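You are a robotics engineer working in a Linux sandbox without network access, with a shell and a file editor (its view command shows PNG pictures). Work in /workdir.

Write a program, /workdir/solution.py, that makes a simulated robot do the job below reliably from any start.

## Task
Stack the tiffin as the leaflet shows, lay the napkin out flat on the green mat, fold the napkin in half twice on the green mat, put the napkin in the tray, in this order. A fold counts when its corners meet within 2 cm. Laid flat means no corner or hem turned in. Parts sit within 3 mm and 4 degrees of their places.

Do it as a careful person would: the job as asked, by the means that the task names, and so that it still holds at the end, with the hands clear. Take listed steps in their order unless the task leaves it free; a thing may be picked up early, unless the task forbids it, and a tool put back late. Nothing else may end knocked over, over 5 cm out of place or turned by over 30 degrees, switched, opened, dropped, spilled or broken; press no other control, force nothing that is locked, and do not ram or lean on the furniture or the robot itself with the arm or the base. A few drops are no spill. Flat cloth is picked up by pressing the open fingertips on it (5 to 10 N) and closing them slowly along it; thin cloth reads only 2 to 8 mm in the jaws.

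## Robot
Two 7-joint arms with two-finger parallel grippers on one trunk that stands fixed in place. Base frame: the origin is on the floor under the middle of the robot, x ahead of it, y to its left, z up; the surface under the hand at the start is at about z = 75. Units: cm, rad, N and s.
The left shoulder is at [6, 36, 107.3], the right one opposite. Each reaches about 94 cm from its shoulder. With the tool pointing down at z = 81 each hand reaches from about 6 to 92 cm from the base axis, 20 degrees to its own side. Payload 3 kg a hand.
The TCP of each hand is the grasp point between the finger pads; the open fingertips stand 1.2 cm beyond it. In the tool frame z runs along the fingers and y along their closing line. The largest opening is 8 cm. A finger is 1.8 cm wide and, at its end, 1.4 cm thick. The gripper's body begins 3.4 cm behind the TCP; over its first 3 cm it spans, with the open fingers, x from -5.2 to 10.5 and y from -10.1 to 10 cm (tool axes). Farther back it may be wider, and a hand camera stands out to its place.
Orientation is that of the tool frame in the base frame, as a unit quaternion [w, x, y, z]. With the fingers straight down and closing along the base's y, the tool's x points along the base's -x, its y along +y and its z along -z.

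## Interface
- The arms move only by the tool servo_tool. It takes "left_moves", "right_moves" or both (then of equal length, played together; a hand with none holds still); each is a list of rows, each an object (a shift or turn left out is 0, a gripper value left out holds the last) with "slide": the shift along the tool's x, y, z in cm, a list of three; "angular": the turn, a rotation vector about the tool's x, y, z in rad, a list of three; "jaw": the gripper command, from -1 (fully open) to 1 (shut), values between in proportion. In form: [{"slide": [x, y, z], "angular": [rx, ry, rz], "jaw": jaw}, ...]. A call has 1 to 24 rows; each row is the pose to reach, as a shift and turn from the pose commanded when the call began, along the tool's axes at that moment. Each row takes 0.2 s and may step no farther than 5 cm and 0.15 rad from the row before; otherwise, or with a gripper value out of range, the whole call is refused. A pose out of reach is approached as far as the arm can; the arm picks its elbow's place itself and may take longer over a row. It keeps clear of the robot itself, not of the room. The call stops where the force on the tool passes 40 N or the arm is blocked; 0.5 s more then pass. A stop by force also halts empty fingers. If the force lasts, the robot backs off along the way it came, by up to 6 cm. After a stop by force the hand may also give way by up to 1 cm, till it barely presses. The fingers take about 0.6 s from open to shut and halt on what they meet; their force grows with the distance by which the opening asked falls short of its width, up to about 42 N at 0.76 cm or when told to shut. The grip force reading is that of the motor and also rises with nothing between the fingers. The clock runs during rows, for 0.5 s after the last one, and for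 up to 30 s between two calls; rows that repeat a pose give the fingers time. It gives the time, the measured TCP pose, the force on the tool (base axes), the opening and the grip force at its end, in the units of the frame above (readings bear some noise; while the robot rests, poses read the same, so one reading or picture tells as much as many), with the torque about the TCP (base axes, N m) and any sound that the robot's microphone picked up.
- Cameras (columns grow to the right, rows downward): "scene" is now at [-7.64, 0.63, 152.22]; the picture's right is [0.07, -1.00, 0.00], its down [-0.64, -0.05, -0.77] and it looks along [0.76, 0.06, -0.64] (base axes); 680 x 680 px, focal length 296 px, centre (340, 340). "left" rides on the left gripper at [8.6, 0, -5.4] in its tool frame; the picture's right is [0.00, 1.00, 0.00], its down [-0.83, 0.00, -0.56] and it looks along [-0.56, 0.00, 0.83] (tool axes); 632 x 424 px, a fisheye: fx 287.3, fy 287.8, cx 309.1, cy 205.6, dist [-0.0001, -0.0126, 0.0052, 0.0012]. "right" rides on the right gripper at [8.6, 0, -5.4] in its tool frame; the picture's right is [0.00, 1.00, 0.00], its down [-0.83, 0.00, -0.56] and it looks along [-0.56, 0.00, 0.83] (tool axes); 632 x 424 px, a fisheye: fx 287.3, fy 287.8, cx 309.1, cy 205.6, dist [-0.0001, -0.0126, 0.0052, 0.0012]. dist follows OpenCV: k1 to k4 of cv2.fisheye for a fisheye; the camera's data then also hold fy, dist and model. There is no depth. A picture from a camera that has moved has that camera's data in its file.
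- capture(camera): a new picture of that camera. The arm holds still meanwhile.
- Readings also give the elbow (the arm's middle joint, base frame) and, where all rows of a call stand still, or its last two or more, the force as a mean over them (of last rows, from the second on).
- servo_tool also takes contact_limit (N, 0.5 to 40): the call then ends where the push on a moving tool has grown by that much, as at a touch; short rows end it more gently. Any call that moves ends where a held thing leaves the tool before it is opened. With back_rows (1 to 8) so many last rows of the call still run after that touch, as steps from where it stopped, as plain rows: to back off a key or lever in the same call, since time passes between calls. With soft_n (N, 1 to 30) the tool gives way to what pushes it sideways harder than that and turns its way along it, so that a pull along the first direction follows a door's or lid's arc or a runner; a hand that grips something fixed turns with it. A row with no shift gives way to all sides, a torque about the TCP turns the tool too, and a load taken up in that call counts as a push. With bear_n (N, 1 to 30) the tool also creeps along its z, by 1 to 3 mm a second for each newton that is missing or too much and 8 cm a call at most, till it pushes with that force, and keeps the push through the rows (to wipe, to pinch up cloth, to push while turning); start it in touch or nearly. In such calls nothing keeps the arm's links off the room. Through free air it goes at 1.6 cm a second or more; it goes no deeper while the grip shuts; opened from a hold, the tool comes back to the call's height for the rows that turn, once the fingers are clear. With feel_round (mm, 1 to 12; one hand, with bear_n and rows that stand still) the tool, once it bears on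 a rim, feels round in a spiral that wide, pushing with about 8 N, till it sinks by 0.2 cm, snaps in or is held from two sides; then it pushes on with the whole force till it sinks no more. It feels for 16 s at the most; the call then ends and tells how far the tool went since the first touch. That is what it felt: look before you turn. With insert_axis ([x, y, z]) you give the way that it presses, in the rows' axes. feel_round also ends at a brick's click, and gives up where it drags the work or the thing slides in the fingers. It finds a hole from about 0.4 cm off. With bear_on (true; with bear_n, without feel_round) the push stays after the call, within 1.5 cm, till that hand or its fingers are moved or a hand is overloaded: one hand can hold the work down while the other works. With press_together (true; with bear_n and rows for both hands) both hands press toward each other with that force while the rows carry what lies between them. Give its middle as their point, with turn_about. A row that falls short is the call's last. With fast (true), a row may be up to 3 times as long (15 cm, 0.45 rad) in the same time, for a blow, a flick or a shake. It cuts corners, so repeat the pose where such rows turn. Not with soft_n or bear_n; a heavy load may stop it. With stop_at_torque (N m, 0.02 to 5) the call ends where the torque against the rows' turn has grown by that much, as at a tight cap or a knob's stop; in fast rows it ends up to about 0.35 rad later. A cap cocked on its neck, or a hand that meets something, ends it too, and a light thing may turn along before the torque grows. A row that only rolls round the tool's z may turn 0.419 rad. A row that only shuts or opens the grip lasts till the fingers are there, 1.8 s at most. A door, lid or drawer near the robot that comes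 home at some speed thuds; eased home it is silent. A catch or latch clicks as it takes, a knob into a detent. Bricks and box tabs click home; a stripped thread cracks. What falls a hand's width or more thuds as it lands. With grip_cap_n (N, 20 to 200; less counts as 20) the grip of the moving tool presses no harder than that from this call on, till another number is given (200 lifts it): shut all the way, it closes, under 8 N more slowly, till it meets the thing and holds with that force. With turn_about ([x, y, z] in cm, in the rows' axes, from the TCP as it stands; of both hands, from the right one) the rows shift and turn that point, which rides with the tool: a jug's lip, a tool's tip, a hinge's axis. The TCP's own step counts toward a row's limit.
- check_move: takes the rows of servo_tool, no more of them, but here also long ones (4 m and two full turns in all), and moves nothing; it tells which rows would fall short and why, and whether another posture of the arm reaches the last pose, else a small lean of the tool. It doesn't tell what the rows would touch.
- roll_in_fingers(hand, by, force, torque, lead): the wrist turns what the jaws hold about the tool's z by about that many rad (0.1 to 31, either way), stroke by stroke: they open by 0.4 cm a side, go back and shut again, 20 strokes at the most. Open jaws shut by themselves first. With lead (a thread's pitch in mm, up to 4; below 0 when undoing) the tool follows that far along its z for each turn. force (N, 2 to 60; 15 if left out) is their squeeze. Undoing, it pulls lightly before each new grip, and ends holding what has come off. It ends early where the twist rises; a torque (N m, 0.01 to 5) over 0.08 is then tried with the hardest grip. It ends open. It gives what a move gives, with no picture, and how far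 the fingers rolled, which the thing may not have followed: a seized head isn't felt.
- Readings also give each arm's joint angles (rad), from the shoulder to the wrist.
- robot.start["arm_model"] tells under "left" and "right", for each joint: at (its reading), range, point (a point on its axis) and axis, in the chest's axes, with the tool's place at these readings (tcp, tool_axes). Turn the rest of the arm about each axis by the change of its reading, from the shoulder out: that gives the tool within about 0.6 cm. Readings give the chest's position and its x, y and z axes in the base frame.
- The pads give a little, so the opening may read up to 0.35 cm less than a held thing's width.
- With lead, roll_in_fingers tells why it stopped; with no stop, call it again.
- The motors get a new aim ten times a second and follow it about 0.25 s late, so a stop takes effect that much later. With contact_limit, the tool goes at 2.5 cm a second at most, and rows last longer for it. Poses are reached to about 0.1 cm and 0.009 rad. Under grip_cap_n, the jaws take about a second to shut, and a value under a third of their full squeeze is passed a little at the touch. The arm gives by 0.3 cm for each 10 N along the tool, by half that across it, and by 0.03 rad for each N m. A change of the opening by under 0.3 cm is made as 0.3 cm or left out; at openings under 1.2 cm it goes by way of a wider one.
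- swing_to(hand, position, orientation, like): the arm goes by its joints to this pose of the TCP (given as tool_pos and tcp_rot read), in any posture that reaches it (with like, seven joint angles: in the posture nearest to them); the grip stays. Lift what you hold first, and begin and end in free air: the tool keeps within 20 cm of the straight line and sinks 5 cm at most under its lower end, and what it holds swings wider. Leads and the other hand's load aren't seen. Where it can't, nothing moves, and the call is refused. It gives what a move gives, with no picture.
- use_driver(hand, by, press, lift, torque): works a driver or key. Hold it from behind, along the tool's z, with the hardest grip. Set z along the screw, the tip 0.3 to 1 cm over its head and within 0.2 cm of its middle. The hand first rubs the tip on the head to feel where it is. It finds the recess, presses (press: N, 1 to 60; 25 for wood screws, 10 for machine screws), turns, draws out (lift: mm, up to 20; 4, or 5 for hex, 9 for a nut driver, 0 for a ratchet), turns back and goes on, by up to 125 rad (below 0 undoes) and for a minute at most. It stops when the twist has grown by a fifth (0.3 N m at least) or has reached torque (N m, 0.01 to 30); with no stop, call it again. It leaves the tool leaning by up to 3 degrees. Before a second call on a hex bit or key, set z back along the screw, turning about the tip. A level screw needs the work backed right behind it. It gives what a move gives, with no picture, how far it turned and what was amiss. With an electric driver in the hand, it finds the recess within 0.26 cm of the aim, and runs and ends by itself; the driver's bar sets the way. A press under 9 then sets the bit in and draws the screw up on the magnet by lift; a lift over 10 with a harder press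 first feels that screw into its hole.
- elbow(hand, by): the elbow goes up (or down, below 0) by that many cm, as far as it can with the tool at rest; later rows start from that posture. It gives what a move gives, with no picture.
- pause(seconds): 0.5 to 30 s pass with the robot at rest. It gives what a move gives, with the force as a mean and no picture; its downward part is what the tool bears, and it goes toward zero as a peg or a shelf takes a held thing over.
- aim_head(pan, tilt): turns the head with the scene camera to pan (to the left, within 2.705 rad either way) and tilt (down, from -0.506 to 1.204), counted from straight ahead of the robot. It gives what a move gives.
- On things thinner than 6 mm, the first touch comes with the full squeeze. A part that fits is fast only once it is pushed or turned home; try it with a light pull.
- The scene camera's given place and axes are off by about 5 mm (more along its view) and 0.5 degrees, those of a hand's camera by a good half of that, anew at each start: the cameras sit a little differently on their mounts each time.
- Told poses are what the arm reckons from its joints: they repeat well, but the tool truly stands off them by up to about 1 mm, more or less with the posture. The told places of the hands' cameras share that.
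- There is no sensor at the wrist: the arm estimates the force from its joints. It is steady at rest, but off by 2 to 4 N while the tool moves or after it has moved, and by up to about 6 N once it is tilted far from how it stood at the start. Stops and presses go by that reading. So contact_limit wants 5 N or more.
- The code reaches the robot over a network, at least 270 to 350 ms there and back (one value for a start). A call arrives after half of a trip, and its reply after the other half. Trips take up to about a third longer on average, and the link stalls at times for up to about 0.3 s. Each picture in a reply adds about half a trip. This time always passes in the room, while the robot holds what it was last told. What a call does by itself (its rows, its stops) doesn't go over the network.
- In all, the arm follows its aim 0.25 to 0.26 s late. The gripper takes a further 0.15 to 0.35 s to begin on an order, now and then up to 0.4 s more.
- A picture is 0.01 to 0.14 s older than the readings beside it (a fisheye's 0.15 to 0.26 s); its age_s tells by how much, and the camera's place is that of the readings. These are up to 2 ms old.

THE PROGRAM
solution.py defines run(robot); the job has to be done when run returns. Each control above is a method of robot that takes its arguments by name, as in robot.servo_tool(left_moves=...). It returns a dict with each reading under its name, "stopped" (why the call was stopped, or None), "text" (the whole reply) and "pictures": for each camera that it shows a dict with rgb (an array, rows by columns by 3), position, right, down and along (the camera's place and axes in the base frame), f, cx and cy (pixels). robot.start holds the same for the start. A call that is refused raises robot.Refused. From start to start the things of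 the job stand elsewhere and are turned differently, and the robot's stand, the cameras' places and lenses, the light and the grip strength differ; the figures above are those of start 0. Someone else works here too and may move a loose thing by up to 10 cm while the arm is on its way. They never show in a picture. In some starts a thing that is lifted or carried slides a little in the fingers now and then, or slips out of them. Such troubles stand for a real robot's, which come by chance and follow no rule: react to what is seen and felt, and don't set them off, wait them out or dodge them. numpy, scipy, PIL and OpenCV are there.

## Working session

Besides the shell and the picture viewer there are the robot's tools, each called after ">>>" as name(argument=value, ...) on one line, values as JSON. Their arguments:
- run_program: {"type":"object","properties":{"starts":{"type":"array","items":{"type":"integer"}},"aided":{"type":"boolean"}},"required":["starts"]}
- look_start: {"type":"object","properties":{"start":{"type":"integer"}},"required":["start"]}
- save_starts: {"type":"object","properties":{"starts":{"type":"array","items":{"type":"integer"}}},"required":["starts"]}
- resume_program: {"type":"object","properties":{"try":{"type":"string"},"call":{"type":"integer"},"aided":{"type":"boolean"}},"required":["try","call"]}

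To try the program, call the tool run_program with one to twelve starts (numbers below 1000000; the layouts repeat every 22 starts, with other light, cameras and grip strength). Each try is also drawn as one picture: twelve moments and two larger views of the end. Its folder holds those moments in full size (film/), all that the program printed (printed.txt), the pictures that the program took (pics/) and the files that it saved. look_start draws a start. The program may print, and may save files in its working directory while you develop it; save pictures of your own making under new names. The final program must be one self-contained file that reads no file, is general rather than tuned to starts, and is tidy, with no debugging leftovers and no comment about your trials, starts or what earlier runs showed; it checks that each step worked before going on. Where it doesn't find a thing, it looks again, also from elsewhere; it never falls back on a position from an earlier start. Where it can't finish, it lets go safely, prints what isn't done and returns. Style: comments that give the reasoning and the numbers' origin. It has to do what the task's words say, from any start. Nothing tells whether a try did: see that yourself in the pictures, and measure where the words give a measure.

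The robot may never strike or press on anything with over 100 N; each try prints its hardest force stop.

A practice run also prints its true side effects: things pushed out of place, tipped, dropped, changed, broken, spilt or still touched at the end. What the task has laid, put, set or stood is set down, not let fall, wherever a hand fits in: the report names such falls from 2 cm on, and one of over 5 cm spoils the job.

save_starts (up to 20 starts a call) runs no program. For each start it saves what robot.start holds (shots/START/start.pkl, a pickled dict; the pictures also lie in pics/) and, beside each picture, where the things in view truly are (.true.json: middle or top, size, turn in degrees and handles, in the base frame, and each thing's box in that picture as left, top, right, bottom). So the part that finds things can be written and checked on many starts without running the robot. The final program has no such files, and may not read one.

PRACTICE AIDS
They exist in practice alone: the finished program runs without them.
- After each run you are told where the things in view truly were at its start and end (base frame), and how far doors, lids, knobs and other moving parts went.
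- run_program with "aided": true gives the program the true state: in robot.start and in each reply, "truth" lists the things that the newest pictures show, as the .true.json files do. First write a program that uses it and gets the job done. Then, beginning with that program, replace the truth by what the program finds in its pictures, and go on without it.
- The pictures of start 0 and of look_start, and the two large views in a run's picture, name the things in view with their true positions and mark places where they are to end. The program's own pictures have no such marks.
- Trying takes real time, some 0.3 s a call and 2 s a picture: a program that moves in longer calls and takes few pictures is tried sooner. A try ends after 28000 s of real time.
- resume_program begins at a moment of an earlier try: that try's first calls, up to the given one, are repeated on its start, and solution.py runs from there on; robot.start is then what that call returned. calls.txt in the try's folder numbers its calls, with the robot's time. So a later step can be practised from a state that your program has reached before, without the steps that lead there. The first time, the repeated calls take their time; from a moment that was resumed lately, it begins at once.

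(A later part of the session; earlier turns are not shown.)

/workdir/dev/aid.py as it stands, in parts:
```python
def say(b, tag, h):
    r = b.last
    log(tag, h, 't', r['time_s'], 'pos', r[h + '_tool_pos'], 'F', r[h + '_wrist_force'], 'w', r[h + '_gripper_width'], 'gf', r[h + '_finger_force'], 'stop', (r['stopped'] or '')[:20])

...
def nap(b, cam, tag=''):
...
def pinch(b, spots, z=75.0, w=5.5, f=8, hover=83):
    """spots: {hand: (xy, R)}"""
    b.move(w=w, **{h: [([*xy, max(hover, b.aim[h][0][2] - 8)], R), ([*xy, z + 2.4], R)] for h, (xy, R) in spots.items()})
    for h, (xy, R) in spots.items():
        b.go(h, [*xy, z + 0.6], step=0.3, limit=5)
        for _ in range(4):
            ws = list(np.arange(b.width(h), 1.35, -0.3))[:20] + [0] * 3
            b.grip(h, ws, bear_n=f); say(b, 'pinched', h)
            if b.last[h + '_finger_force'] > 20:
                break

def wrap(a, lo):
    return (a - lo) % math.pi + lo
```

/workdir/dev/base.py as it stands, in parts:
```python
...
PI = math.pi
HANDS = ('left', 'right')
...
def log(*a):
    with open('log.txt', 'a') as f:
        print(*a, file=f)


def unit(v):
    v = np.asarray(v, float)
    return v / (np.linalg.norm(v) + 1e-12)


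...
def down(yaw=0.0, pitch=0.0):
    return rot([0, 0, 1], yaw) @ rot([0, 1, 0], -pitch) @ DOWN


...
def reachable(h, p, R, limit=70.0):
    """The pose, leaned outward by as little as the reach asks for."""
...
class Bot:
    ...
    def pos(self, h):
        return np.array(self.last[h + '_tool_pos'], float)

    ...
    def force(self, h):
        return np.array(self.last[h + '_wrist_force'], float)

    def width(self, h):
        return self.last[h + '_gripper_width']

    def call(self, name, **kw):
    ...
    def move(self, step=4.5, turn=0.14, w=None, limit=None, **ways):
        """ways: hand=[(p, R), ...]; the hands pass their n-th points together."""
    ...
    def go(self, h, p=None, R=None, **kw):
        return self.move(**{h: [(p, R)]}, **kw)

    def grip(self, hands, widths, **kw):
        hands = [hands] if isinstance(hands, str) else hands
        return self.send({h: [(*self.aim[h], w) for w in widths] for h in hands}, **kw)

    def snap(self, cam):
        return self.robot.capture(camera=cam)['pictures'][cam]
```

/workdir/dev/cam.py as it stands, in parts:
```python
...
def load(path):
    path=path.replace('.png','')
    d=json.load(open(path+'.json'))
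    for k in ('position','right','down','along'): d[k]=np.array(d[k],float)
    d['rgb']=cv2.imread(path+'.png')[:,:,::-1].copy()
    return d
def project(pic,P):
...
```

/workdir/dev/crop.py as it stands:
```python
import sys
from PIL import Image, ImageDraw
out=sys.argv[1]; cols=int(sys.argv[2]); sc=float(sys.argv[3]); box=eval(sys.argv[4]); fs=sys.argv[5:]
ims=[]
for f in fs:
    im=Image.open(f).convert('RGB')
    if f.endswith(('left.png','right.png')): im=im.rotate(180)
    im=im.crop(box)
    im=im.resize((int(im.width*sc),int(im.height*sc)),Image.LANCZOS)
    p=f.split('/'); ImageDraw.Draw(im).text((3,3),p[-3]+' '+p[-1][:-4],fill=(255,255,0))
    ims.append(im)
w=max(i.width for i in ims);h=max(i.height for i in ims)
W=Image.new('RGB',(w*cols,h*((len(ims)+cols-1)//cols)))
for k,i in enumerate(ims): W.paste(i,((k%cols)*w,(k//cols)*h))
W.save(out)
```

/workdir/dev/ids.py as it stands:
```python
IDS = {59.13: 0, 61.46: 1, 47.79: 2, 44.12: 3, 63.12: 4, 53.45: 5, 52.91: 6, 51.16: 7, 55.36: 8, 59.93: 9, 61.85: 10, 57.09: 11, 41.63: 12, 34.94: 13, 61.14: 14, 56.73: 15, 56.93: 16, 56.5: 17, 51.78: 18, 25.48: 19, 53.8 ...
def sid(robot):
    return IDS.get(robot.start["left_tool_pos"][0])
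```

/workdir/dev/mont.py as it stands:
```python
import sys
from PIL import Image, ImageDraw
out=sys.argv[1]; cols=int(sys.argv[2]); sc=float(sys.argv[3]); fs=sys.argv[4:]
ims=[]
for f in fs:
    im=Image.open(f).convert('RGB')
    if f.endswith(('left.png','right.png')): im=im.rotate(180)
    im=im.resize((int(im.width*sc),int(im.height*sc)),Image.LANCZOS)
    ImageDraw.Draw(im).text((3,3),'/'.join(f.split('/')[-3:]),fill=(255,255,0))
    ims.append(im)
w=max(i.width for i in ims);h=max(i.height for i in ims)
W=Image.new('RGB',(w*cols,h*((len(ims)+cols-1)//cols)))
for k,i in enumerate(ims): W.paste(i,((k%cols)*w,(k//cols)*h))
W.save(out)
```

View /workdir/v/a.png

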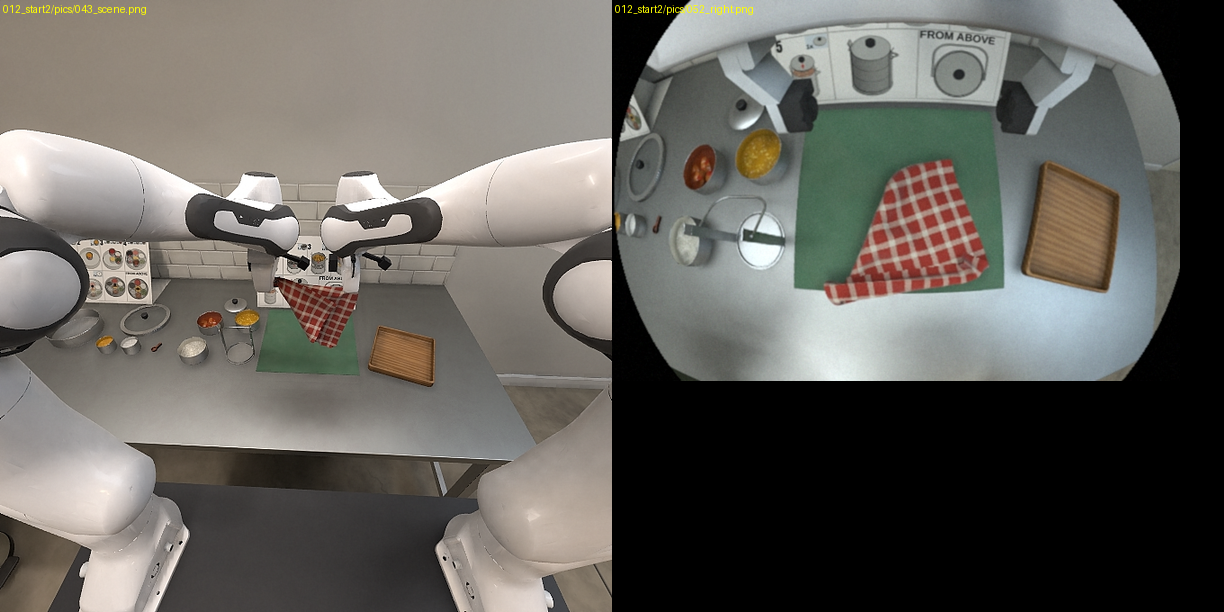

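```bash
cd /workdir && cat > dev/e7.py <<'EOF'
def run(robot):
    b = Bot(robot)
    h = 'right'; y0 = 2.5
    b.grip('left', [3] * 3)
    b.move(left=[(b.pos('left') + [0, 0, 10], None), ([40, 45, 104], down(0))])
    for (w, f, mode) in ((5.5, 5, 'edge'), (5.5, 9, 'edge'), (6, 8, 'across'), (8, 8, 'edge')):
        c = nap(b, h, 'triangle')
        e1 = unit(c[3, :2] - c[2, :2] + [0, -3])
        e1 = unit(np.array([-0.72, -0.69])) if False else unit(np.array([[0, -1], [1, 0]]) @ unit(c[1, :2] - c[2, :2]))
        e2 = unit(c[1, :2] - c[2, :2])
        if mode == 'edge':
            xy, d = c[2, :2] + 9 * e2 + 1.5 * e1, e2
        else:
            xy, d = c[2, :2] + 9 * e2 + 4.2 * e1, e1
        yr = wrap(math.atan2(d[1], d[0]) - PI / 2, 0)
        log('test', w, f, mode, xy)
        pinch(b, {h: (xy, down(yr))}, w=w, f=f)
        b.go(h, b.pos(h) + [0, 0, 9], step=2); say(b, 'up', h)
        nap(b, 'scene', 'up')
        b.snap(h)
        b.go(h, b.pos(h) + [0, 0, -8], step=2)
        b.grip(h, [w] * 3)
        b.go(h, b.pos(h) + [0, 0, 15])
    nap(b, h, 'end')
EOF
cat dev/base.py dev/aid.py dev/ids.py dev/e7.py > solution.py
```

```text
(no output)
```

>>> resume_program(try="008_start2", call=21, aided=true)

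```text
start 2: the program ran to its end; ended at 167 s after 52 calls; force stops 0; side effects: none; picture: runs/013_start2/film.png
truly, at the start (base frame, cm): rice tin middle [56.4, 43.0, 77.3], turned -68.0 degrees; dal tin middle [72.5, 27.0, 77.3], turned -90.0 degrees; stew tin middle [70.7, 41.3, 77.3], turned -95.0 degrees; tiffin lid middle [84.5, 35.0, 76.7], turned -77.0 degrees; napkin middle [84.3, -33.9, 76.7], its own corners [[83.0, -24.0, 75.3], [88.5, -30.8, 75.1], [91.6, -40.3, 75.1], [76.8, -33.1, 75.1]], 26% lying open; green mat top [66.5, 2.5, 75.2], turned 90.0 degrees; tray top [59.4, -30.8, 75.5], turned -108.0 degrees; tray middle [59.4, -30.8, 76.4], turned -108.0 degrees; tiffin carrier middle [58.7, 27.0, 82.0], turned -90.0 degrees
truly, at the end (base frame, cm): rice tin middle [56.4, 43.0, 77.3], turned -68.0 degrees; dal tin middle [72.5, 27.0, 77.3], turned -90.0 degrees; stew tin middle [70.7, 41.3, 77.3], turned -95.0 degrees; tiffin lid middle [84.5, 35.0, 76.7], turned -77.0 degrees; napkin middle [39.6, 10.5, 76.4], its own corners [[46.8, 16.6, 76.2], [38.2, 19.4, 75.3], [46.8, 12.8, 75.1], [42.6, -0.9, 75.1]], 21% lying open; green mat top [66.5, 2.5, 75.2], turned 90.0 degrees; tray top [59.4, -30.8, 75.5], turned -108.0 degrees; tiffin carrier middle [58.7, 27.0, 82.0], turned -90.0 degrees; spice scoop middle [59.0, 58.0, 75.5], turned -20.0 degrees; salt cup middle [58.0, 66.5, 77.0], turned -90.0 degrees; turmeric cup middle [58.0, 75.5, 77.0], turned -90.0 degrees
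```

```bash
cd /workdir; cut -c1-130 runs/013_start2/log.txt; python3 dev/mont.py v/a.png 3 0.66 $(ls runs/013_start2/pics/*_right.png)
```

```text
   NAP triangle [[53.2, 6.0, 75.3], [36.7, 21.7, 75.3], [53.8, 0.4, 75.3], [34.6, -12.5, 75.1]] open 0.51 top 77.6 sides [22.8 27.
test 5.5 5 edge [46.99600407  6.47911501]
pinched right t 66.6 pos [47.05, 6.48, 76.39] F [0.7, 0.7, 4.6] w 0.19 gf 42.0 stop 
up right t 68.4 pos [47.01, 6.37, 85.2] F [1.3, 0.0, -1.3] w 0.19 gf 41.9 stop 
   NAP up [[53.3, 5.7, 75.3], [45.5, 18.8, 75.2], [50.9, 6.9, 78.4], [37.5, -12.4, 77.3]] open 0.41 top 85.3 sides [15.2 13.5 23.5
   NAP triangle [[53.4, 5.7, 75.3], [45.3, 19.0, 75.1], [51.0, 3.7, 75.5], [37.0, -12.1, 77.4]] open 0.42 top 78.7 sides [15.6 16.
test 5.5 9 edge [46.45239562 11.6100755 ]
pinched right t 91.5 pos [46.51, 11.64, 76.46] F [1.0, 0.5, 9.4] w 0.83 gf 13.7 stop 
pinched right t 93.0 pos [46.51, 11.64, 76.46] F [1.1, 0.5, 9.3] w 0.83 gf 13.7 stop 
pinched right t 94.3 pos [46.51, 11.64, 76.46] F [1.0, 0.4, 9.3] w 0.83 gf 13.5 stop 
pinched right t 95.8 pos [46.51, 11.64, 76.46] F [1.0, 0.5, 9.3] w 0.83 gf 13.4 stop 
up right t 97.7 pos [46.4, 11.56, 84.99] F [-0.4, -0.6, 0.2] w 0.14 gf 41.7 stop 
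   NAP up [[53.0, 8.4, 75.3], [44.8, 20.6, 75.2], [50.8, 8.7, 75.4], [37.5, -10.6, 77.4]] open 0.42 top 84.2 sides [14.7 13.3 23.5
   NAP triangle [[53.0, 8.3, 75.3], [44.6, 20.6, 75.2], [51.2, 5.9, 75.5], [37.3, -10.6, 77.4]] open 0.43 top 77.9 sides [14.9 16.
test 6 8 across [43.68215433 12.39014611]
pinched right t 121.1 pos [43.65, 12.42, 76.38] F [0.3, 0.2, 7.6] w 0.4 gf 5.0 stop 
pinched right t 122.5 pos [43.63, 12.44, 76.36] F [0.1, -0.1, 9.5] w 0.4 gf 5.7 stop 
pinched right t 123.9 pos [43.63, 12.43, 76.37] F [0.4, 0.4, 7.5] w 0.4 gf 5.2 stop 
pinched right t 125.3 pos [43.63, 12.43, 76.37] F [0.3, 0.3, 7.6] w 0.4 gf 5.0 stop 
up right t 127.2 pos [43.58, 12.34, 84.98] F [0.0, -0.1, -1.3] w 0.28 gf 41.8 stop 
   NAP up [[49.5, 11.9, 78.7], [42.6, 19.2, 82.9], [52.0, 8.3, 77.1], [38.0, -5.5, 77.4]] open 0.27 top 86.3 sides [10.9 15.5 19.7
   NAP triangle [[50.6, 12.3, 75.4], [38.2, 18.4, 75.7], [50.4, 5.9, 75.3], [37.3, -7.3, 77.1]] open 0.31 top 78.6 sides [13.8 17.
test 8 8 edge [43.04033418 11.29308067]
pinched right t 153.2 pos [43.04, 11.29, 76.51] F [0.6, 0.8, 7.9] w 0.44 gf 8.6 stop 
pinched right t 154.7 pos [43.04, 11.29, 76.51] F [0.3, 0.8, 7.9] w 0.44 gf 8.4 stop 
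pinched right t 156.1 pos [43.04, 11.29, 76.51] F [0.3, 0.8, 7.9] w 0.44 gf 8.2 stop 
pinched right t 157.5 pos [43.04, 11.29, 76.51] F [0.3, 0.6, 7.8] w 0.44 gf 8.2 stop 
up right t 159.3 pos [43.06, 11.13, 85.08] F [-0.1, 1.1, -2.0] w 0.41 gf 7.5 stop 
   NAP up [[48.4, 13.6, 83.1], [42.8, 16.0, 82.2], [47.8, 12.2, 75.5], [42.6, -3.1, 75.1]] open 0.16 top 87.5 sides [ 6.2  9.2 16.
   NAP end [[46.8, 16.6, 76.2], [38.2, 19.4, 75.3], [46.8, 12.8, 75.1], [42.6, -0.9, 75.1]] open 0.21 top 79.9 sides [ 9.1 10.8 14
```

View /workdir/v/a.png

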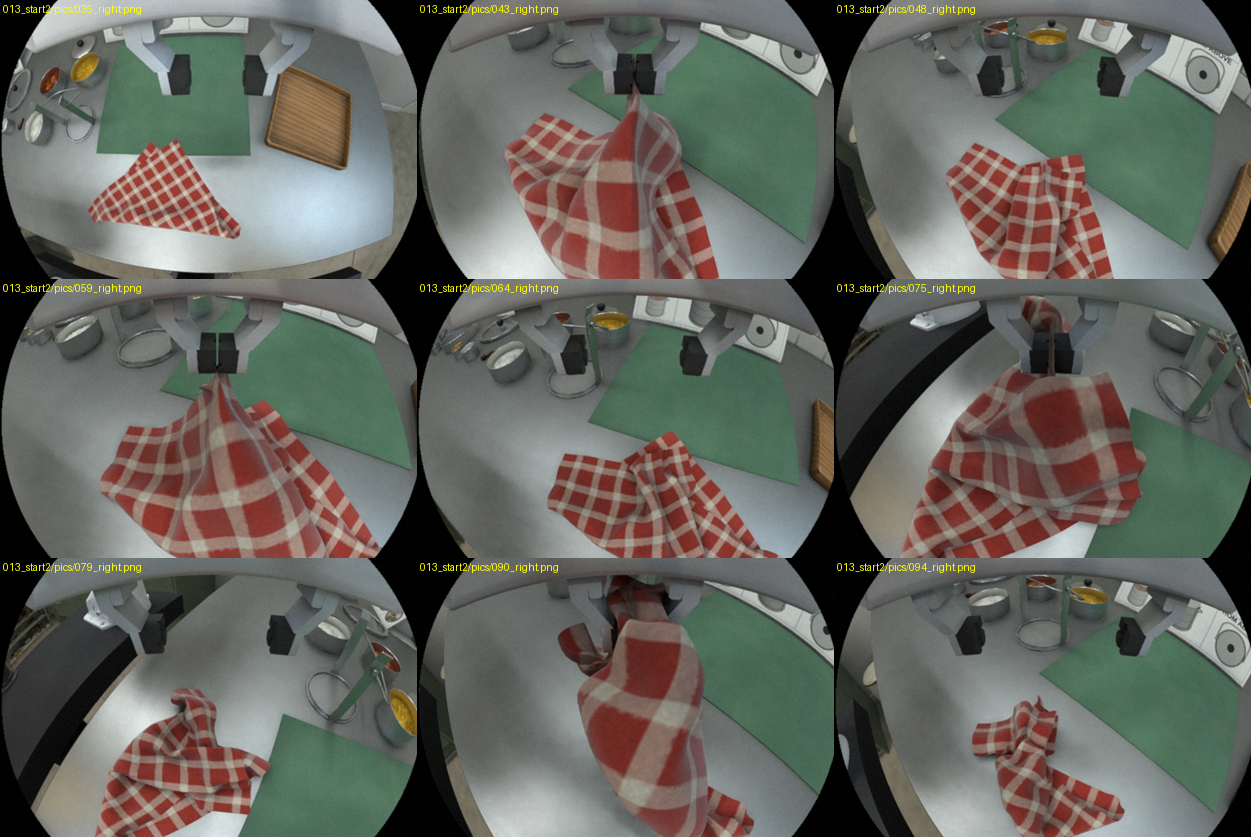

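```bash
cd /workdir && cat > dev/e7.py <<'EOF'
def run(robot):
    b = Bot(robot)
    h = 'right'; y0 = 2.5
    b.grip('left', [3] * 3)
    b.move(left=[(b.pos('left') + [0, 0, 10], None), ([40, 45, 104], down(0))])
    c = nap(b, h, 'triangle')
    e2 = unit(c[1, :2] - c[2, :2])
    e1 = np.array([-e2[1], e2[0]])
    xy, d = c[2, :2] + 8 * e2 + 1.5 * e1, e2
    yr = wrap(math.atan2(d[1], d[0]) - PI / 2, 0)
    w = 6
    b.move(w=w, right=[([*xy, 83], down(yr)), ([*xy, 77.5], down(yr))])
    for f in (8, 12, 20):
        b.go(h, [*xy, 75.6], step=0.3, limit=5)
        b.grip(h, [w] * 4, bear_n=f); say(b, 'press', h)
        for _ in range(3):
            b.grip(h, list(np.arange(b.width(h), 1.35, -0.3)), bear_n=f); say(b, 'half', h)
            if b.width(h) < 1.8: break
        nap(b, h, 'half')
        b.grip(h, list(np.arange(1.8, w + 0.1, 0.3)), bear_n=f); say(b, 'opened', h)
        b.go(h, [*xy, 77.5])
        nap(b, h, 'open')
EOF
cat dev/base.py dev/aid.py dev/ids.py dev/e7.py > solution.py
```

```text
(no output)
```

>>> resume_program(try="008_start2", call=21, aided=true)

```text
start 2: the program ran to its end; ended at 104 s after 25 calls; force stops 0; side effects: tf napkin is still touched; picture: runs/014_start2/film.png
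truly, at the start (base frame, cm): rice tin middle [56.4, 43.0, 77.3], turned -68.0 degrees; dal tin middle [72.5, 27.0, 77.3], turned -90.0 degrees; stew tin middle [70.7, 41.3, 77.3], turned -95.0 degrees; tiffin lid middle [84.5, 35.0, 76.7], turned -77.0 degrees; napkin middle [84.3, -33.9, 76.7], its own corners [[83.0, -24.0, 75.3], [88.5, -30.8, 75.1], [91.6, -40.3, 75.1], [76.8, -33.1, 75.1]], 26% lying open; green mat top [66.5, 2.5, 75.2], turned 90.0 degrees; tray top [59.4, -30.8, 75.5], turned -108.0 degrees; tray middle [59.4, -30.8, 76.4], turned -108.0 degrees; tiffin carrier middle [58.7, 27.0, 82.0], turned -90.0 degrees
truly, at the end (base frame, cm): rice tin middle [56.4, 43.0, 77.3], turned -68.0 degrees; dal tin middle [72.5, 27.0, 77.3], turned -90.0 degrees; stew tin middle [70.7, 41.3, 77.3], turned -95.0 degrees; tiffin lid middle [84.5, 35.0, 76.7], turned -77.0 degrees; napkin middle [41.7, 3.7, 75.5], its own corners [[53.5, 5.5, 75.3], [38.2, 21.9, 75.2], [54.0, 0.1, 75.3], [34.6, -12.2, 75.1]], 49% lying open; tray top [59.4, -30.8, 75.5], turned -108.0 degrees; tiffin carrier middle [58.7, 27.0, 82.0], turned -90.0 degrees; spice scoop middle [59.0, 58.0, 75.5], turned -20.0 degrees; tray middle [59.4, -30.8, 76.4], turned -108.0 degrees; salt cup middle [58.0, 66.5, 77.0], turned -90.0 degrees; turmeric cup middle [58.0, 75.5, 77.0], turned -90.0 degrees
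```

```bash
cd /workdir; cut -c1-110 runs/014_start2/log.txt; python3 dev/crop.py v/a.png 3 1.0 "(110,20,530,320)" $(ls runs/014_start2/pics/*_right.png | tail -6)
```

```text
   NAP triangle [[53.2, 6.0, 75.3], [36.7, 21.7, 75.3], [53.8, 0.4, 75.3], [34.6, -12.5, 75.1]] open 0.51 top 
press right t 62.7 pos [47.67, 5.71, 76.55] F [-2.2, -0.4, 8.1] w 5.99 gf 0.0 stop 
half right t 69.5 pos [47.78, 5.68, 76.48] F [0.5, -1.8, 8.0] w 1.44 gf 1.1 stop 
   NAP half [[53.2, 5.9, 75.3], [36.7, 21.7, 75.3], [52.8, 2.7, 75.5], [34.6, -12.4, 75.2]] open 0.48 top 77.7
opened right t 73.8 pos [47.6, 5.86, 76.57] F [-1.6, 1.5, 8.1] w 5.99 gf 0.1 stop 
   NAP open [[53.3, 5.9, 75.3], [36.8, 21.7, 75.3], [53.8, 0.5, 75.3], [34.6, -12.5, 75.1]] open 0.51 top 77.6
press right t 78.5 pos [47.68, 5.55, 76.52] F [-0.9, -0.5, 11.7] w 6.02 gf 0.0 stop 
half right t 83.0 pos [47.87, 5.54, 76.46] F [0.5, -2.5, 11.7] w 1.44 gf 1.7 stop 
   NAP half [[53.2, 5.9, 75.3], [36.9, 21.7, 75.3], [52.7, 2.6, 76.1], [34.6, -12.4, 75.2]] open 0.48 top 77.7
opened right t 88.2 pos [47.63, 5.79, 76.54] F [-2.4, 3.0, 11.0] w 5.92 gf 0.0 stop 
   !! short right [47.6  5.7 77.5] [47.62  5.38 76.84] 0.01583448394878046 [0.606, 0.635, 0.164, 2.042, -0.209
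   NAP open [[53.4, 5.7, 75.3], [37.2, 21.7, 75.3], [53.9, 0.4, 75.3], [34.6, -12.5, 75.1]] open 0.5 top 77.6 
press right t 93.6 pos [47.68, 5.6, 76.5] F [-5.9, -3.9, 20.5] w 5.96 gf 0.0 stop 
   !! servo_tool 98.2 ['stopped in row 16 (right hand): the held thing left the tool; the commanded pose is no
half right t 98.2 pos [48.0, 5.55, 76.52] F [0.2, 1.0, -0.4] w 1.38 gf 0.0 stop stopped in row 16 (r
   NAP half [[53.6, 5.7, 75.3], [39.5, 21.6, 75.3], [53.3, 2.7, 75.4], [34.6, -12.4, 75.3]] open 0.47 top 77.8
opened right t 102.9 pos [48.08, 5.99, 76.51] F [-5.3, 4.2, 20.3] w 5.92 gf 0.1 stop 
   !! short right [47.6  5.7 77.5] [47.67  5.29 76.52] 0.010171723776187379 [0.632, 0.639, 0.14, 2.049, -0.234
   NAP open [[53.5, 5.5, 75.3], [38.2, 21.9, 75.2], [54.0, 0.1, 75.3], [34.6, -12.2, 75.1]] open 0.49 top 77.7
```

View /workdir/v/a.png

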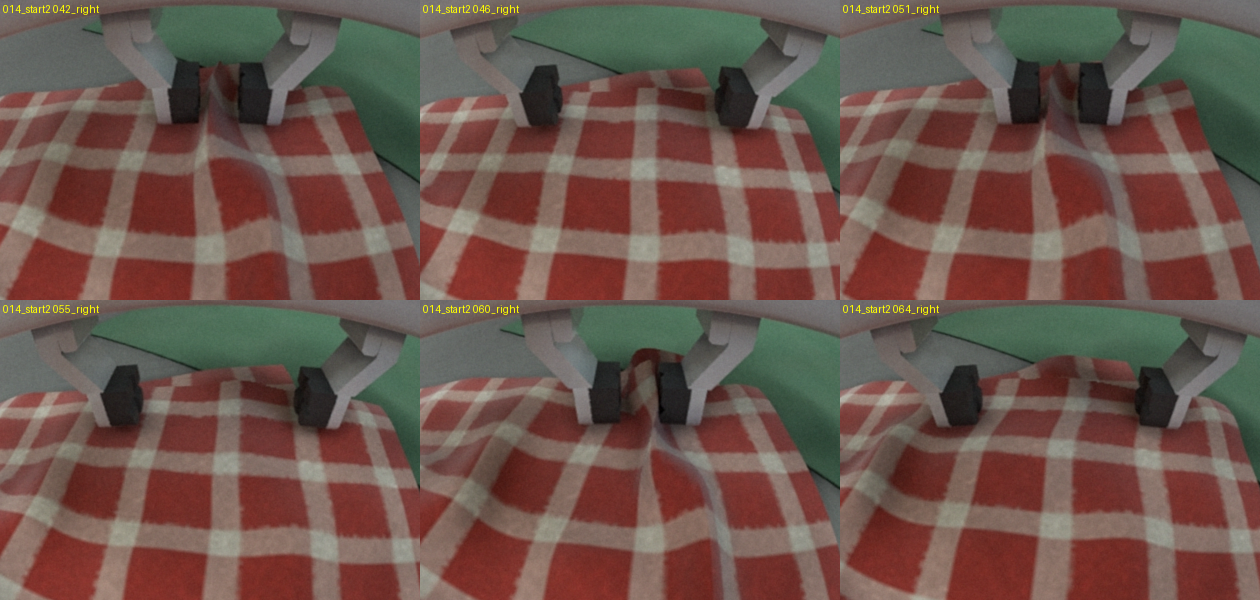

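```bash
cd /workdir && python3 - <<'EOF'
s=open('dev/aid.py').read()
s=s.replace("""            if b.last[h + '_finger_force'] > 20:
                break""","""            if not b.last['stopped']:
                break""")
open('dev/aid.py','w').write(s)
EOF
cat > dev/e6.py <<'EOF'
def run(robot):
    b = Bot(robot)
    h = 'right'; y0 = 2.5
    c = nap(b, h, 'triangle')
    e2 = unit(c[1, :2] - c[2, :2])
    e1 = np.array([-e2[1], e2[0]])
    yr = wrap(math.atan2(e1[1], e1[0]) - PI / 2, 0)
    log(yr)
    pinch(b, {h: (c[2, :2] + 3.8 * e1 + 1.3 * e2, down(yr))}, z=75.2, w=6)
    b.go(h, b.pos(h) + [0, 0, 2]); say(b, 'up', h)
    if b.width(h) < 0.08: return
    R9 = down(PI / 2); R0 = down(0)
    b.move(step=3, left=[(b.pos('left') + [0, 0, 6], None), ([42, 21, 95], down(PI / 4))], right=[(b.pos(h) + [0, 0, 4], None), ([52, 0, 95], down(PI / 2))])
    two = lambda x, z: dict(left=reachable('left', [x, y0 + 11.5, z], R9), right=reachable(h, [x, y0 - 12.5, z], R9))
    path = lambda *pts: {k: [two(*p)[k] for p in pts] for k in HANDS}
    b.move(step=3, **path((56, 108)))
    say(b, 'stretched', 'left'); say(b, 'stretched', h)
    b.call('pause', seconds=1)
    nap(b, 'scene', 'open')
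    b.move(step=2, **path((78, 104), (57, 80), (54, 77.3)))
    b.grip(HANDS, [6] * 4)
    b.move(left=[([53, y0 + 11, 96], R9), ([40, y0 + 36, 104], R0)], right=[([53, y0 - 11.5, 96], None), reachable(h, [62, y0, 108], down(0, -0.37))])
    b.grip(h, [8] * 2)
    nap(b, h, 'flat')
EOF
cat dev/base.py dev/aid.py dev/ids.py dev/e6.py > solution.py
```

```text
(no output)
```

>>> resume_program(try="008_start2", call=21, aided=true)

```text
start 2: the program ran to its end; ended at 97 s after 15 calls; force stops 0; side effects: none; picture: runs/015_start2/film.png
truly, at the start (base frame, cm): rice tin middle [56.4, 43.0, 77.3], turned -68.0 degrees; dal tin middle [72.5, 27.0, 77.3], turned -90.0 degrees; stew tin middle [70.7, 41.3, 77.3], turned -95.0 degrees; tiffin lid middle [84.5, 35.0, 76.7], turned -77.0 degrees; napkin middle [84.3, -33.9, 76.7], its own corners [[83.0, -24.0, 75.3], [88.5, -30.8, 75.1], [91.6, -40.3, 75.1], [76.8, -33.1, 75.1]], 26% lying open; green mat top [66.5, 2.5, 75.2], turned 90.0 degrees; tray top [59.4, -30.8, 75.5], turned -108.0 degrees; tray middle [59.4, -30.8, 76.4], turned -108.0 degrees; tiffin carrier middle [58.7, 27.0, 82.0], turned -90.0 degrees
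truly, at the end (base frame, cm): rice tin middle [56.4, 43.0, 77.3], turned -68.0 degrees; dal tin middle [72.5, 27.0, 77.3], turned -90.0 degrees; stew tin middle [70.7, 41.3, 77.3], turned -95.0 degrees; tiffin lid middle [84.5, 35.0, 76.7], turned -77.0 degrees; napkin middle [63.8, 3.6, 75.8], its own corners [[70.8, 9.6, 75.3], [53.2, 14.6, 77.7], [54.1, -7.7, 76.5], [73.3, -9.6, 75.3]], 66% lying open; green mat top [66.5, 2.5, 75.2], turned 90.0 degrees; tray top [59.4, -30.8, 75.5], turned -108.0 degrees; tiffin carrier middle [58.7, 27.0, 82.0], turned -90.0 degrees; tiffin leaflet middle [93.7, 4.5, 88.3], turned -90.0 degrees; spice scoop middle [59.0, 58.0, 75.5], turned -20.0 degrees; salt cup middle [58.0, 66.5, 77.0], turned -90.0 degrees
```

```bash
cd /workdir; cut -c1-170 runs/015_start2/log.txt; tail -1 runs/015_start2/calls.txt; python3 dev/mont.py v/a.png 2 0.9 $(ls runs/015_start2/pics/*.png | tail -2)
```

```text
   NAP triangle [[53.2, 6.0, 75.3], [37.0, 19.6, 78.4], [53.8, 0.4, 75.3], [34.6, -12.5, 75.1]] open 0.5 top 78.4 sides [21.4 25.7 23.1 26.2]
2.2896263264165206
pinched right t 69.0 pos [49.86, -1.21, 76.53] F [-7.3, -3.9, 9.3] w 0.19 gf 42.3 stop 
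up right t 70.0 pos [50.04, -1.23, 78.25] F [0.0, 0.3, -1.2] w 0.19 gf 41.9 stop 
   !! short left [ 56.  14. 108.] [ 55.81  13.42 108.14] 0.017437787262553586 [0.079, -0.014, 0.344, 2.059, 0.012, 1.089, 1.974]
   !! short right [ 56. -10. 108.] [ 56.14  -9.32 107.94] 0.013268308199291777 [0.342, 0.049, 0.147, 1.988, -0.002, 1.094, -1.091]
stretched left t 74.6 pos [55.81, 13.42, 108.14] F [-1.0, -16.0, -1.1] w 0.17 gf 37.4 stop 
stretched right t 74.6 pos [56.14, -9.32, 107.94] F [1.6, 14.6, -0.6] w 0.19 gf 42.0 stop 
   NAP open [[49.9, 10.2, 83.6], [55.8, 13.4, 109.1], [57.1, -9.8, 106.5], [56.5, -10.0, 84.0]] open 0.1 top 109.1 sides [26.4 23.4 22.5 21.3]
   !! short left [54.  14.  77.3] [53.98 12.97 77.5 ] 0.026685774463232795 [0.607, 0.515, -0.136, 2.255, 0.218, 0.379, 1.833]
   !! short right [ 54.  -10.   77.3] [54.16 -9.24 77.7 ] 0.027497874122536674 [0.398, 0.538, 0.096, 2.199, -0.086, 0.391, -1.023]
   !! short left [ 40.   38.5 104. ] [ 39.17  39.28 104.26] 0.04740419930833069 [0.538, -0.78, -0.595, 2.737, -0.473, 1.141, 0.342]
   !! short right [ 62.    2.5 108. ] [ 62.46   1.61 106.94] 0.041530373806936915 [0.517, 0.735, 0.026, 0.951, 0.157, 1.799, 0.574]
   NAP flat [[70.8, 9.6, 75.3], [53.2, 14.6, 77.7], [54.1, -7.7, 76.5], [73.3, -9.6, 75.3]] open 0.66 top 78.5 sides [18.5 22.4 19.3 19.4]
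36 96.5 s capture
```

View /workdir/v/a.png

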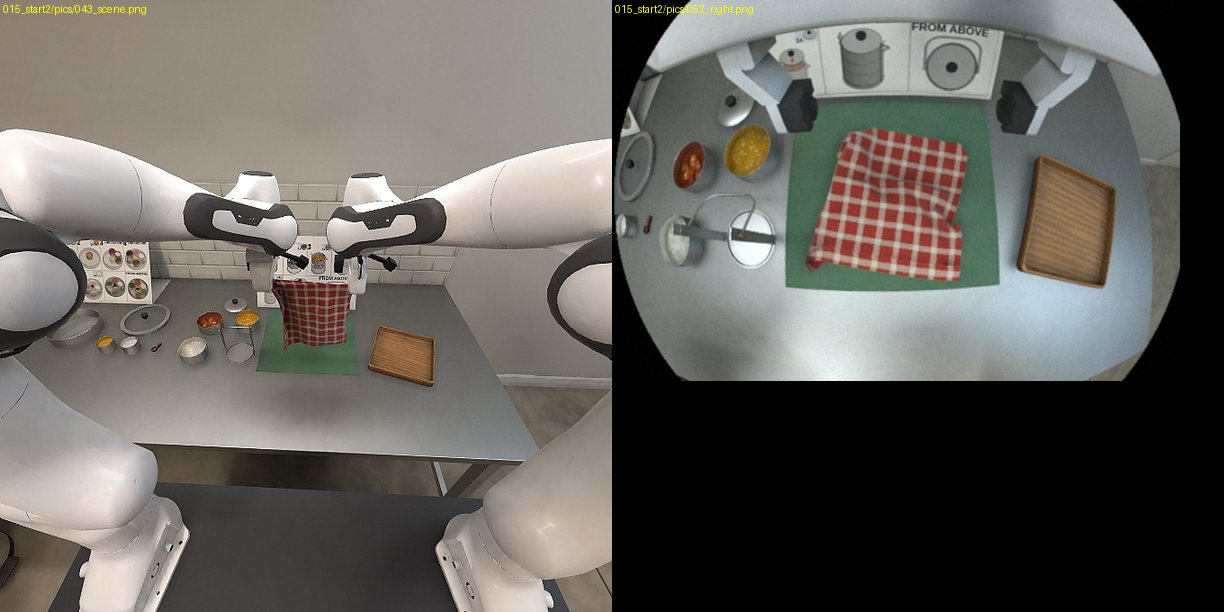

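```bash
cd /workdir && tail -16 runs/015_start2/calls.txt | tr '\n' ';'; cat >> dev/aid.py <<'EOF'


def unpinch(b, hands, z, w=6, f=5):
    for h in hands:
        b.go(h, [*b.aim[h][0][:2], z + 0.6], step=0.3, limit=5)
    b.grip(hands, list(np.arange(1.5, w + 0.1, 0.5)), bear_n=f)
    b.move(step=1, **{h: [(b.pos(h) + [0, 0, 2], None)] for h in hands})


def taut(b, most=36, slack=0.7):
    pl, pr = b.aim['left'][0], b.aim['right'][0]
    u = unit(pl - pr); more = (most - np.linalg.norm(pl - pr)) / 2
    b.move(step=0.5, limit=6, left=[(pl + u * more, None)], right=[(pr - u * more, None)])
    span = np.linalg.norm(b.pos('left') - b.pos('right'))
    log('taut', round(span, 2), b.force('left'), b.force('right'), b.last['time_s'])
    return span - slack
EOF
cat > dev/e8.py <<'EOF'
def run(robot):
    b = Bot(robot)
    h = 'right'; y0 = 2.5
    R9 = down(PI / 2); R0 = down(0)
    span = 22
    two = lambda x, z: dict(left=reachable('left', [x, y0 - 1 + span / 2, z], R9), right=reachable(h, [x, y0 - 1 - span / 2, z], R9))
    path = lambda *pts: {k: [two(*p)[k] for p in pts] for k in HANDS}
    b.move(step=2.5, **path((74, 104), (72, 100), (62, 94), (42, 80), (34, 77.8)))
    b.grip(HANDS, [6] * 4)
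    b.move(left=[(b.pos('left') + [0, 0, 15], R9), ([45, y0 + 30, 104], R9)], right=[(b.pos(h) + [0, 0, 15], None), ([50, y0, 108], down(0, -0.37))])
    c = nap(b, h, 'lay1')
    e = unit(c[0, :2] - c[3, :2]); o = np.array([e[1], -e[0]])
    R = down(math.atan2(e[1], e[0]))
    pinch(b, {'left': (c[0, :2] - 3.8 * o - 1.3 * e, R), 'right': (c[3, :2] - 3.8 * o + 1.3 * e, R)}, z=75.2, w=6, hover=95)
    span = np.linalg.norm(b.pos('left') - b.pos(h)) - 1.5
    b.move(step=3, left=[(b.pos('left') + [0, 0, 3], None)], right=[(b.pos(h) + [0, 0, 3], None)])
    say(b, 'up', 'left'); say(b, 'up', h)
    b.move(step=3, **path((42, 104)))
    span = taut(b)
    nap(b, 'scene', 'open')
    b.move(step=2.5, **path((42, 104), (42, 100), (52, 94), (68, 80), (74.5, 77.8)))
    unpinch(b, HANDS, 75.2)
    b.move(left=[(b.pos('left') + [-3, 0, 18], R9), ([45, y0 + 30, 104], R9)], right=[(b.pos(h) + [-3, 0, 18], None), ([62, y0, 108], down(0, -0.37))])
    b.grip(h, [8] * 2)
    nap(b, h, 'flat')
EOF
cat dev/base.py dev/aid.py dev/ids.py dev/e8.py > solution.py
```

```text
21 51.7 s servo_tool;22 52.0 s capture;23 57.4 s servo_tool;24 59.4 s servo_tool;25 69.0 s servo_tool;26 70.0 s servo_tool;27 72.4 s servo_tool;28 74.6 s servo_tool;29 76.4 s pause;30 76.7 s capture;31 82.5 s servo_tool;32 84.8 s servo_tool;33 88.8 s servo_tool;34 93.8 s servo_tool;35 96.2 s servo_tool;36 96.5 s capture;
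```

>>> resume_program(try="015_start2", call=28, aided=true)

```text
start 2: the program ran to its end; ended at 147 s after 22 calls; force stops 0; side effects: none; picture: runs/016_start2/film.png
truly, at the start (base frame, cm): rice tin middle [56.4, 43.0, 77.3], turned -68.0 degrees; dal tin middle [72.5, 27.0, 77.3], turned -90.0 degrees; stew tin middle [70.7, 41.3, 77.3], turned -95.0 degrees; tiffin lid middle [84.5, 35.0, 76.7], turned -77.0 degrees; napkin middle [84.3, -33.9, 76.7], its own corners [[83.0, -24.0, 75.3], [88.5, -30.8, 75.1], [91.6, -40.3, 75.1], [76.8, -33.1, 75.1]], 26% lying open; green mat top [66.5, 2.5, 75.2], turned 90.0 degrees; tray top [59.4, -30.8, 75.5], turned -108.0 degrees; tray middle [59.4, -30.8, 76.4], turned -108.0 degrees; tiffin carrier middle [58.7, 27.0, 82.0], turned -90.0 degrees
truly, at the end (base frame, cm): rice tin middle [56.4, 43.0, 77.3], turned -68.0 degrees; dal tin middle [72.5, 27.0, 77.3], turned -90.0 degrees; stew tin middle [70.7, 41.3, 77.3], turned -95.0 degrees; tiffin lid middle [84.5, 35.0, 76.7], turned -77.0 degrees; napkin middle [68.3, 5.2, 75.7], its own corners [[73.3, 12.5, 75.4], [58.0, 15.1, 75.7], [53.9, -3.1, 75.5], [73.3, -8.5, 75.8]], 60% lying open; green mat top [66.5, 2.5, 75.2], turned 90.0 degrees; tray top [59.4, -30.8, 75.5], turned -108.0 degrees; tiffin carrier middle [58.7, 27.0, 82.0], turned -90.0 degrees; tiffin leaflet middle [93.7, 4.5, 88.3], turned -90.0 degrees; spice scoop middle [59.0, 58.0, 75.5], turned -20.0 degrees
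```

```bash
cd /workdir; cut -c1-170 runs/016_start2/log.txt; tail -1 runs/016_start2/calls.txt; python3 dev/mont.py v/a.png 3 0.7 $(ls runs/016_start2/pics/*.png | tail -3)
```

```text
   !! short right [ 50.    2.5 108. ] [ 50.2    1.92 107.7 ] 0.016120396416321833 [0.482, 0.297, 0.178, 1.632, 0.166, 1.524, 0.635]
   NAP lay1 [[54.7, 9.6, 75.6], [32.8, 12.8, 76.2], [34.7, -8.0, 76.4], [56.4, -11.2, 75.3]] open 0.71 top 78.2 sides [22.1 20.9 22.  20.9]
   !! short left [51.   8.  77.6] [51.07  8.8  77.48] 0.016850813074921214 [1.269, 0.651, -0.653, 2.215, 0.803, 0.536, 1.66]
pinched left t 109.0 pos [51.24, 8.33, 76.65] F [1.2, -1.5, 8.2] w 0.55 gf 6.0 stop 
pinched right t 119.2 pos [52.47, -10.03, 76.55] F [0.6, 1.4, 7.9] w 0.18 gf 41.9 stop 
up left t 120.5 pos [51.17, 8.38, 79.66] F [0.6, -1.6, -2.1] w 0.26 gf 42.1 stop 
up right t 120.5 pos [52.45, -10.08, 79.16] F [0.8, -0.1, -1.8] w 0.18 gf 42.0 stop 
   !! servo_tool 124.1 ['left hand out of reach, approached as far as the arm can: row 8 (row 8: the arm would meet the other arm; short by 2.0 cm and 0.0 rad)']
   !! short left [ 42.  10. 104.] [43.71  9.62 99.45] 0.02000235375700408 [2.618, 0.351, -2.025, 2.445, 0.407, 0.899, 1.895]
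   !! short right [ 42.  -7. 104.] [ 43.22  -7.27 101.02] 0.0113152965256553 [-1.283, 0.391, 1.977, 2.395, -0.442, 0.958, -0.593]
taut 20.61 [ 0.6 -3.7 -1.7] [ 1.1  2.7 -1. ] 126.1
   NAP open [[44.1, 12.4, 95.5], [43.4, 13.8, 80.7], [42.3, -5.5, 79.9], [43.6, -10.0, 97.4]] open 0.13 top 101.2 sides [14.9 19.3 18.1 22.5]
   NAP flat [[73.3, 12.5, 75.4], [58.0, 15.1, 75.7], [53.9, -3.1, 75.5], [73.3, -8.5, 75.8]] open 0.6 top 78.2 sides [15.5 18.7 20.1 21. ]
50 146.7 s capture
```

View /workdir/v/a.png

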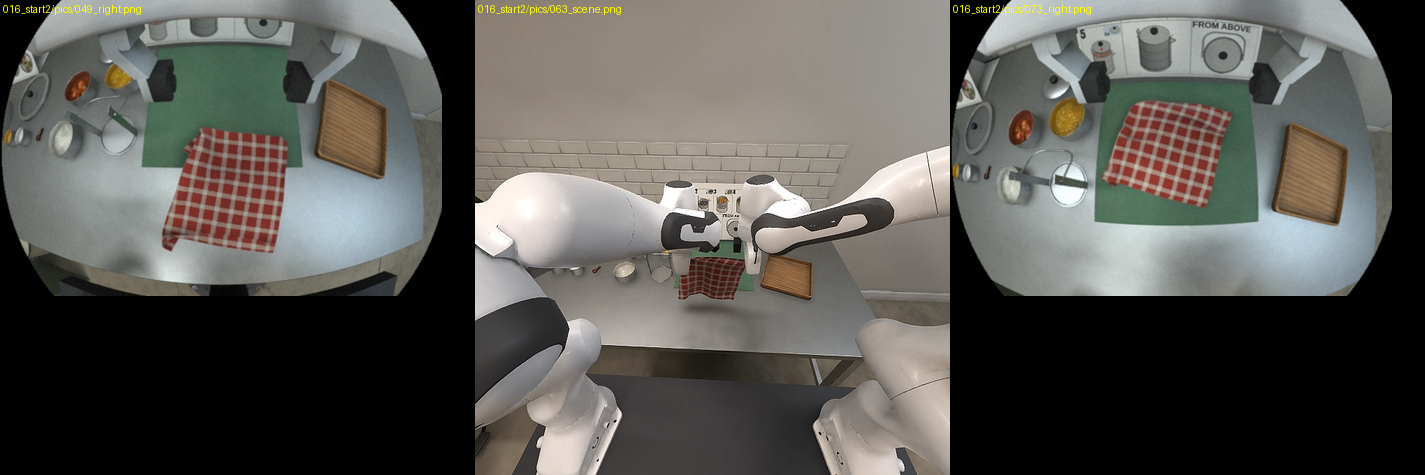

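```bash
cd /workdir && cat >> dev/cam.py <<'EOF'

def ortho(pic,x0,x1,y0,y1,z=75.2,s=10):
    """top view: up = +x, left = +y"""
    X,Y=np.meshgrid(np.arange(x1,x0,-1/s),np.arange(y1,y0,-1/s),indexing='ij')
    uv=project(pic,np.stack([X,Y,np.full_like(X,z)],-1)).astype(np.float32)
    return cv2.remap(pic['rgb'],uv[...,0],uv[...,1],cv2.INTER_CUBIC)
EOF
cat > dev/ov.py <<'EOF'
import sys; sys.path.insert(0,'/workdir/dev')
from cam import *
out=sys.argv[1]; cols=int(sys.argv[2]); s=float(sys.argv[3]); box=eval(sys.argv[4]); ims=[]
for f in sys.argv[5:]:
    p=load(f); im=np.ascontiguousarray(ortho(p,*box,s=s)[:,:,::-1])
    q=f.split('/'); cv2.putText(im,q[-3]+' '+q[-1][:-4],(3,12),0,0.4,(0,255,255),1)
    ims.append(im)
while len(ims)%cols: ims.append(ims[0]*0)
cv2.imwrite(out,np.vstack([np.hstack(ims[i:i+cols]) for i in range(0,len(ims),cols)]))
EOF
python3 dev/ov.py v/a.png 3 11 "(28,84,-18,22)" runs/015_start2/pics/052_right.png runs/016_start2/pics/049_right.png runs/016_start2/pics/073_right.png
```

```text
(no output)
```

View /workdir/v/a.png

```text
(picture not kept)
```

```bash
cd /workdir && cat > dev/e8.py <<'EOF'
def run(robot):
    b = Bot(robot)
    h = 'right'; y0 = 2.5
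    R9 = down(PI / 2); R0 = down(0)
    span = 22.3
    RL = R9
    two = lambda x, z: dict(left=([x, y0 - 1 + span / 2, z], RL), right=([x, y0 - 1 - span / 2, z], R9))
    path = lambda *pts: {k: [two(*p)[k] for p in pts] for k in HANDS}
    best = (0, None)
    for a in (90, 45, 0, -45, -90):
        RL = down(math.radians(a))
        b.move(step=2.5, **path((56, 106)))
        b.call('pause', seconds=0.5)
        c = nap(b, 'scene', 'yaw %d' % a)
        best = max(best, (np.linalg.norm(c[0] - c[3]), a))
    RL = down(math.radians(best[1]))
    b.move(step=2.5, **path((44, 104)))
    span = taut(b, slack=0.5)
    b.move(step=2.5, **path((44, 103), (45, 100), (54, 94), (68, 82), (74.5, 79.3)))
    b.snap(h)
    b.grip(HANDS, [7] * 3)
    b.move(left=[(b.pos('left') + [-1, 0, 8], None), ([55, y0 + 24, 104], None), ([45, y0 + 34, 104], R0)], right=[(b.pos(h) + [-1, 0, 8], None), ([65, y0 - 10, 104], None), ([62, y0, 108], down(0, -0.37))])
    b.grip(h, [8] * 2)
    nap(b, h, 'flat')
EOF
cat dev/base.py dev/aid.py dev/ids.py dev/e8.py > solution.py
```

```text
(no output)
```

>>> resume_program(try="015_start2", call=28, aided=true)

```text
start 2: the program ran to its end; ended at 112 s after 23 calls; force stops 0; side effects: none; picture: runs/017_start2/film.png
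truly, at the start (base frame, cm): rice tin middle [56.4, 43.0, 77.3], turned -68.0 degrees; dal tin middle [72.5, 27.0, 77.3], turned -90.0 degrees; stew tin middle [70.7, 41.3, 77.3], turned -95.0 degrees; tiffin lid middle [84.5, 35.0, 76.7], turned -77.0 degrees; napkin middle [84.3, -33.9, 76.7], its own corners [[83.0, -24.0, 75.3], [88.5, -30.8, 75.1], [91.6, -40.3, 75.1], [76.8, -33.1, 75.1]], 26% lying open; green mat top [66.5, 2.5, 75.2], turned 90.0 degrees; tray top [59.4, -30.8, 75.5], turned -108.0 degrees; tray middle [59.4, -30.8, 76.4], turned -108.0 degrees; tiffin carrier middle [58.7, 27.0, 82.0], turned -90.0 degrees
truly, at the end (base frame, cm): rice tin middle [56.4, 43.0, 77.3], turned -68.0 degrees; dal tin middle [72.5, 27.0, 77.3], turned -90.0 degrees; stew tin middle [70.7, 41.3, 77.3], turned -95.0 degrees; tiffin lid middle [84.5, 35.0, 76.7], turned -77.0 degrees; napkin middle [64.2, 1.7, 75.5], its own corners [[50.0, 15.1, 75.3], [77.5, 14.8, 75.4], [76.1, -11.3, 75.3], [52.1, -11.6, 76.2]], 92% lying open; green mat top [66.5, 2.5, 75.2], turned 90.0 degrees; tray top [59.4, -30.8, 75.5], turned -108.0 degrees; tiffin carrier middle [58.7, 27.0, 82.0], turned -90.0 degrees; spice scoop middle [59.0, 58.0, 75.5], turned -20.0 degrees; tiffin leaflet middle [93.7, 4.5, 88.3], turned -90.0 degrees; salt cup middle [58.0, 66.5, 77.0], turned -90.0 degrees
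```

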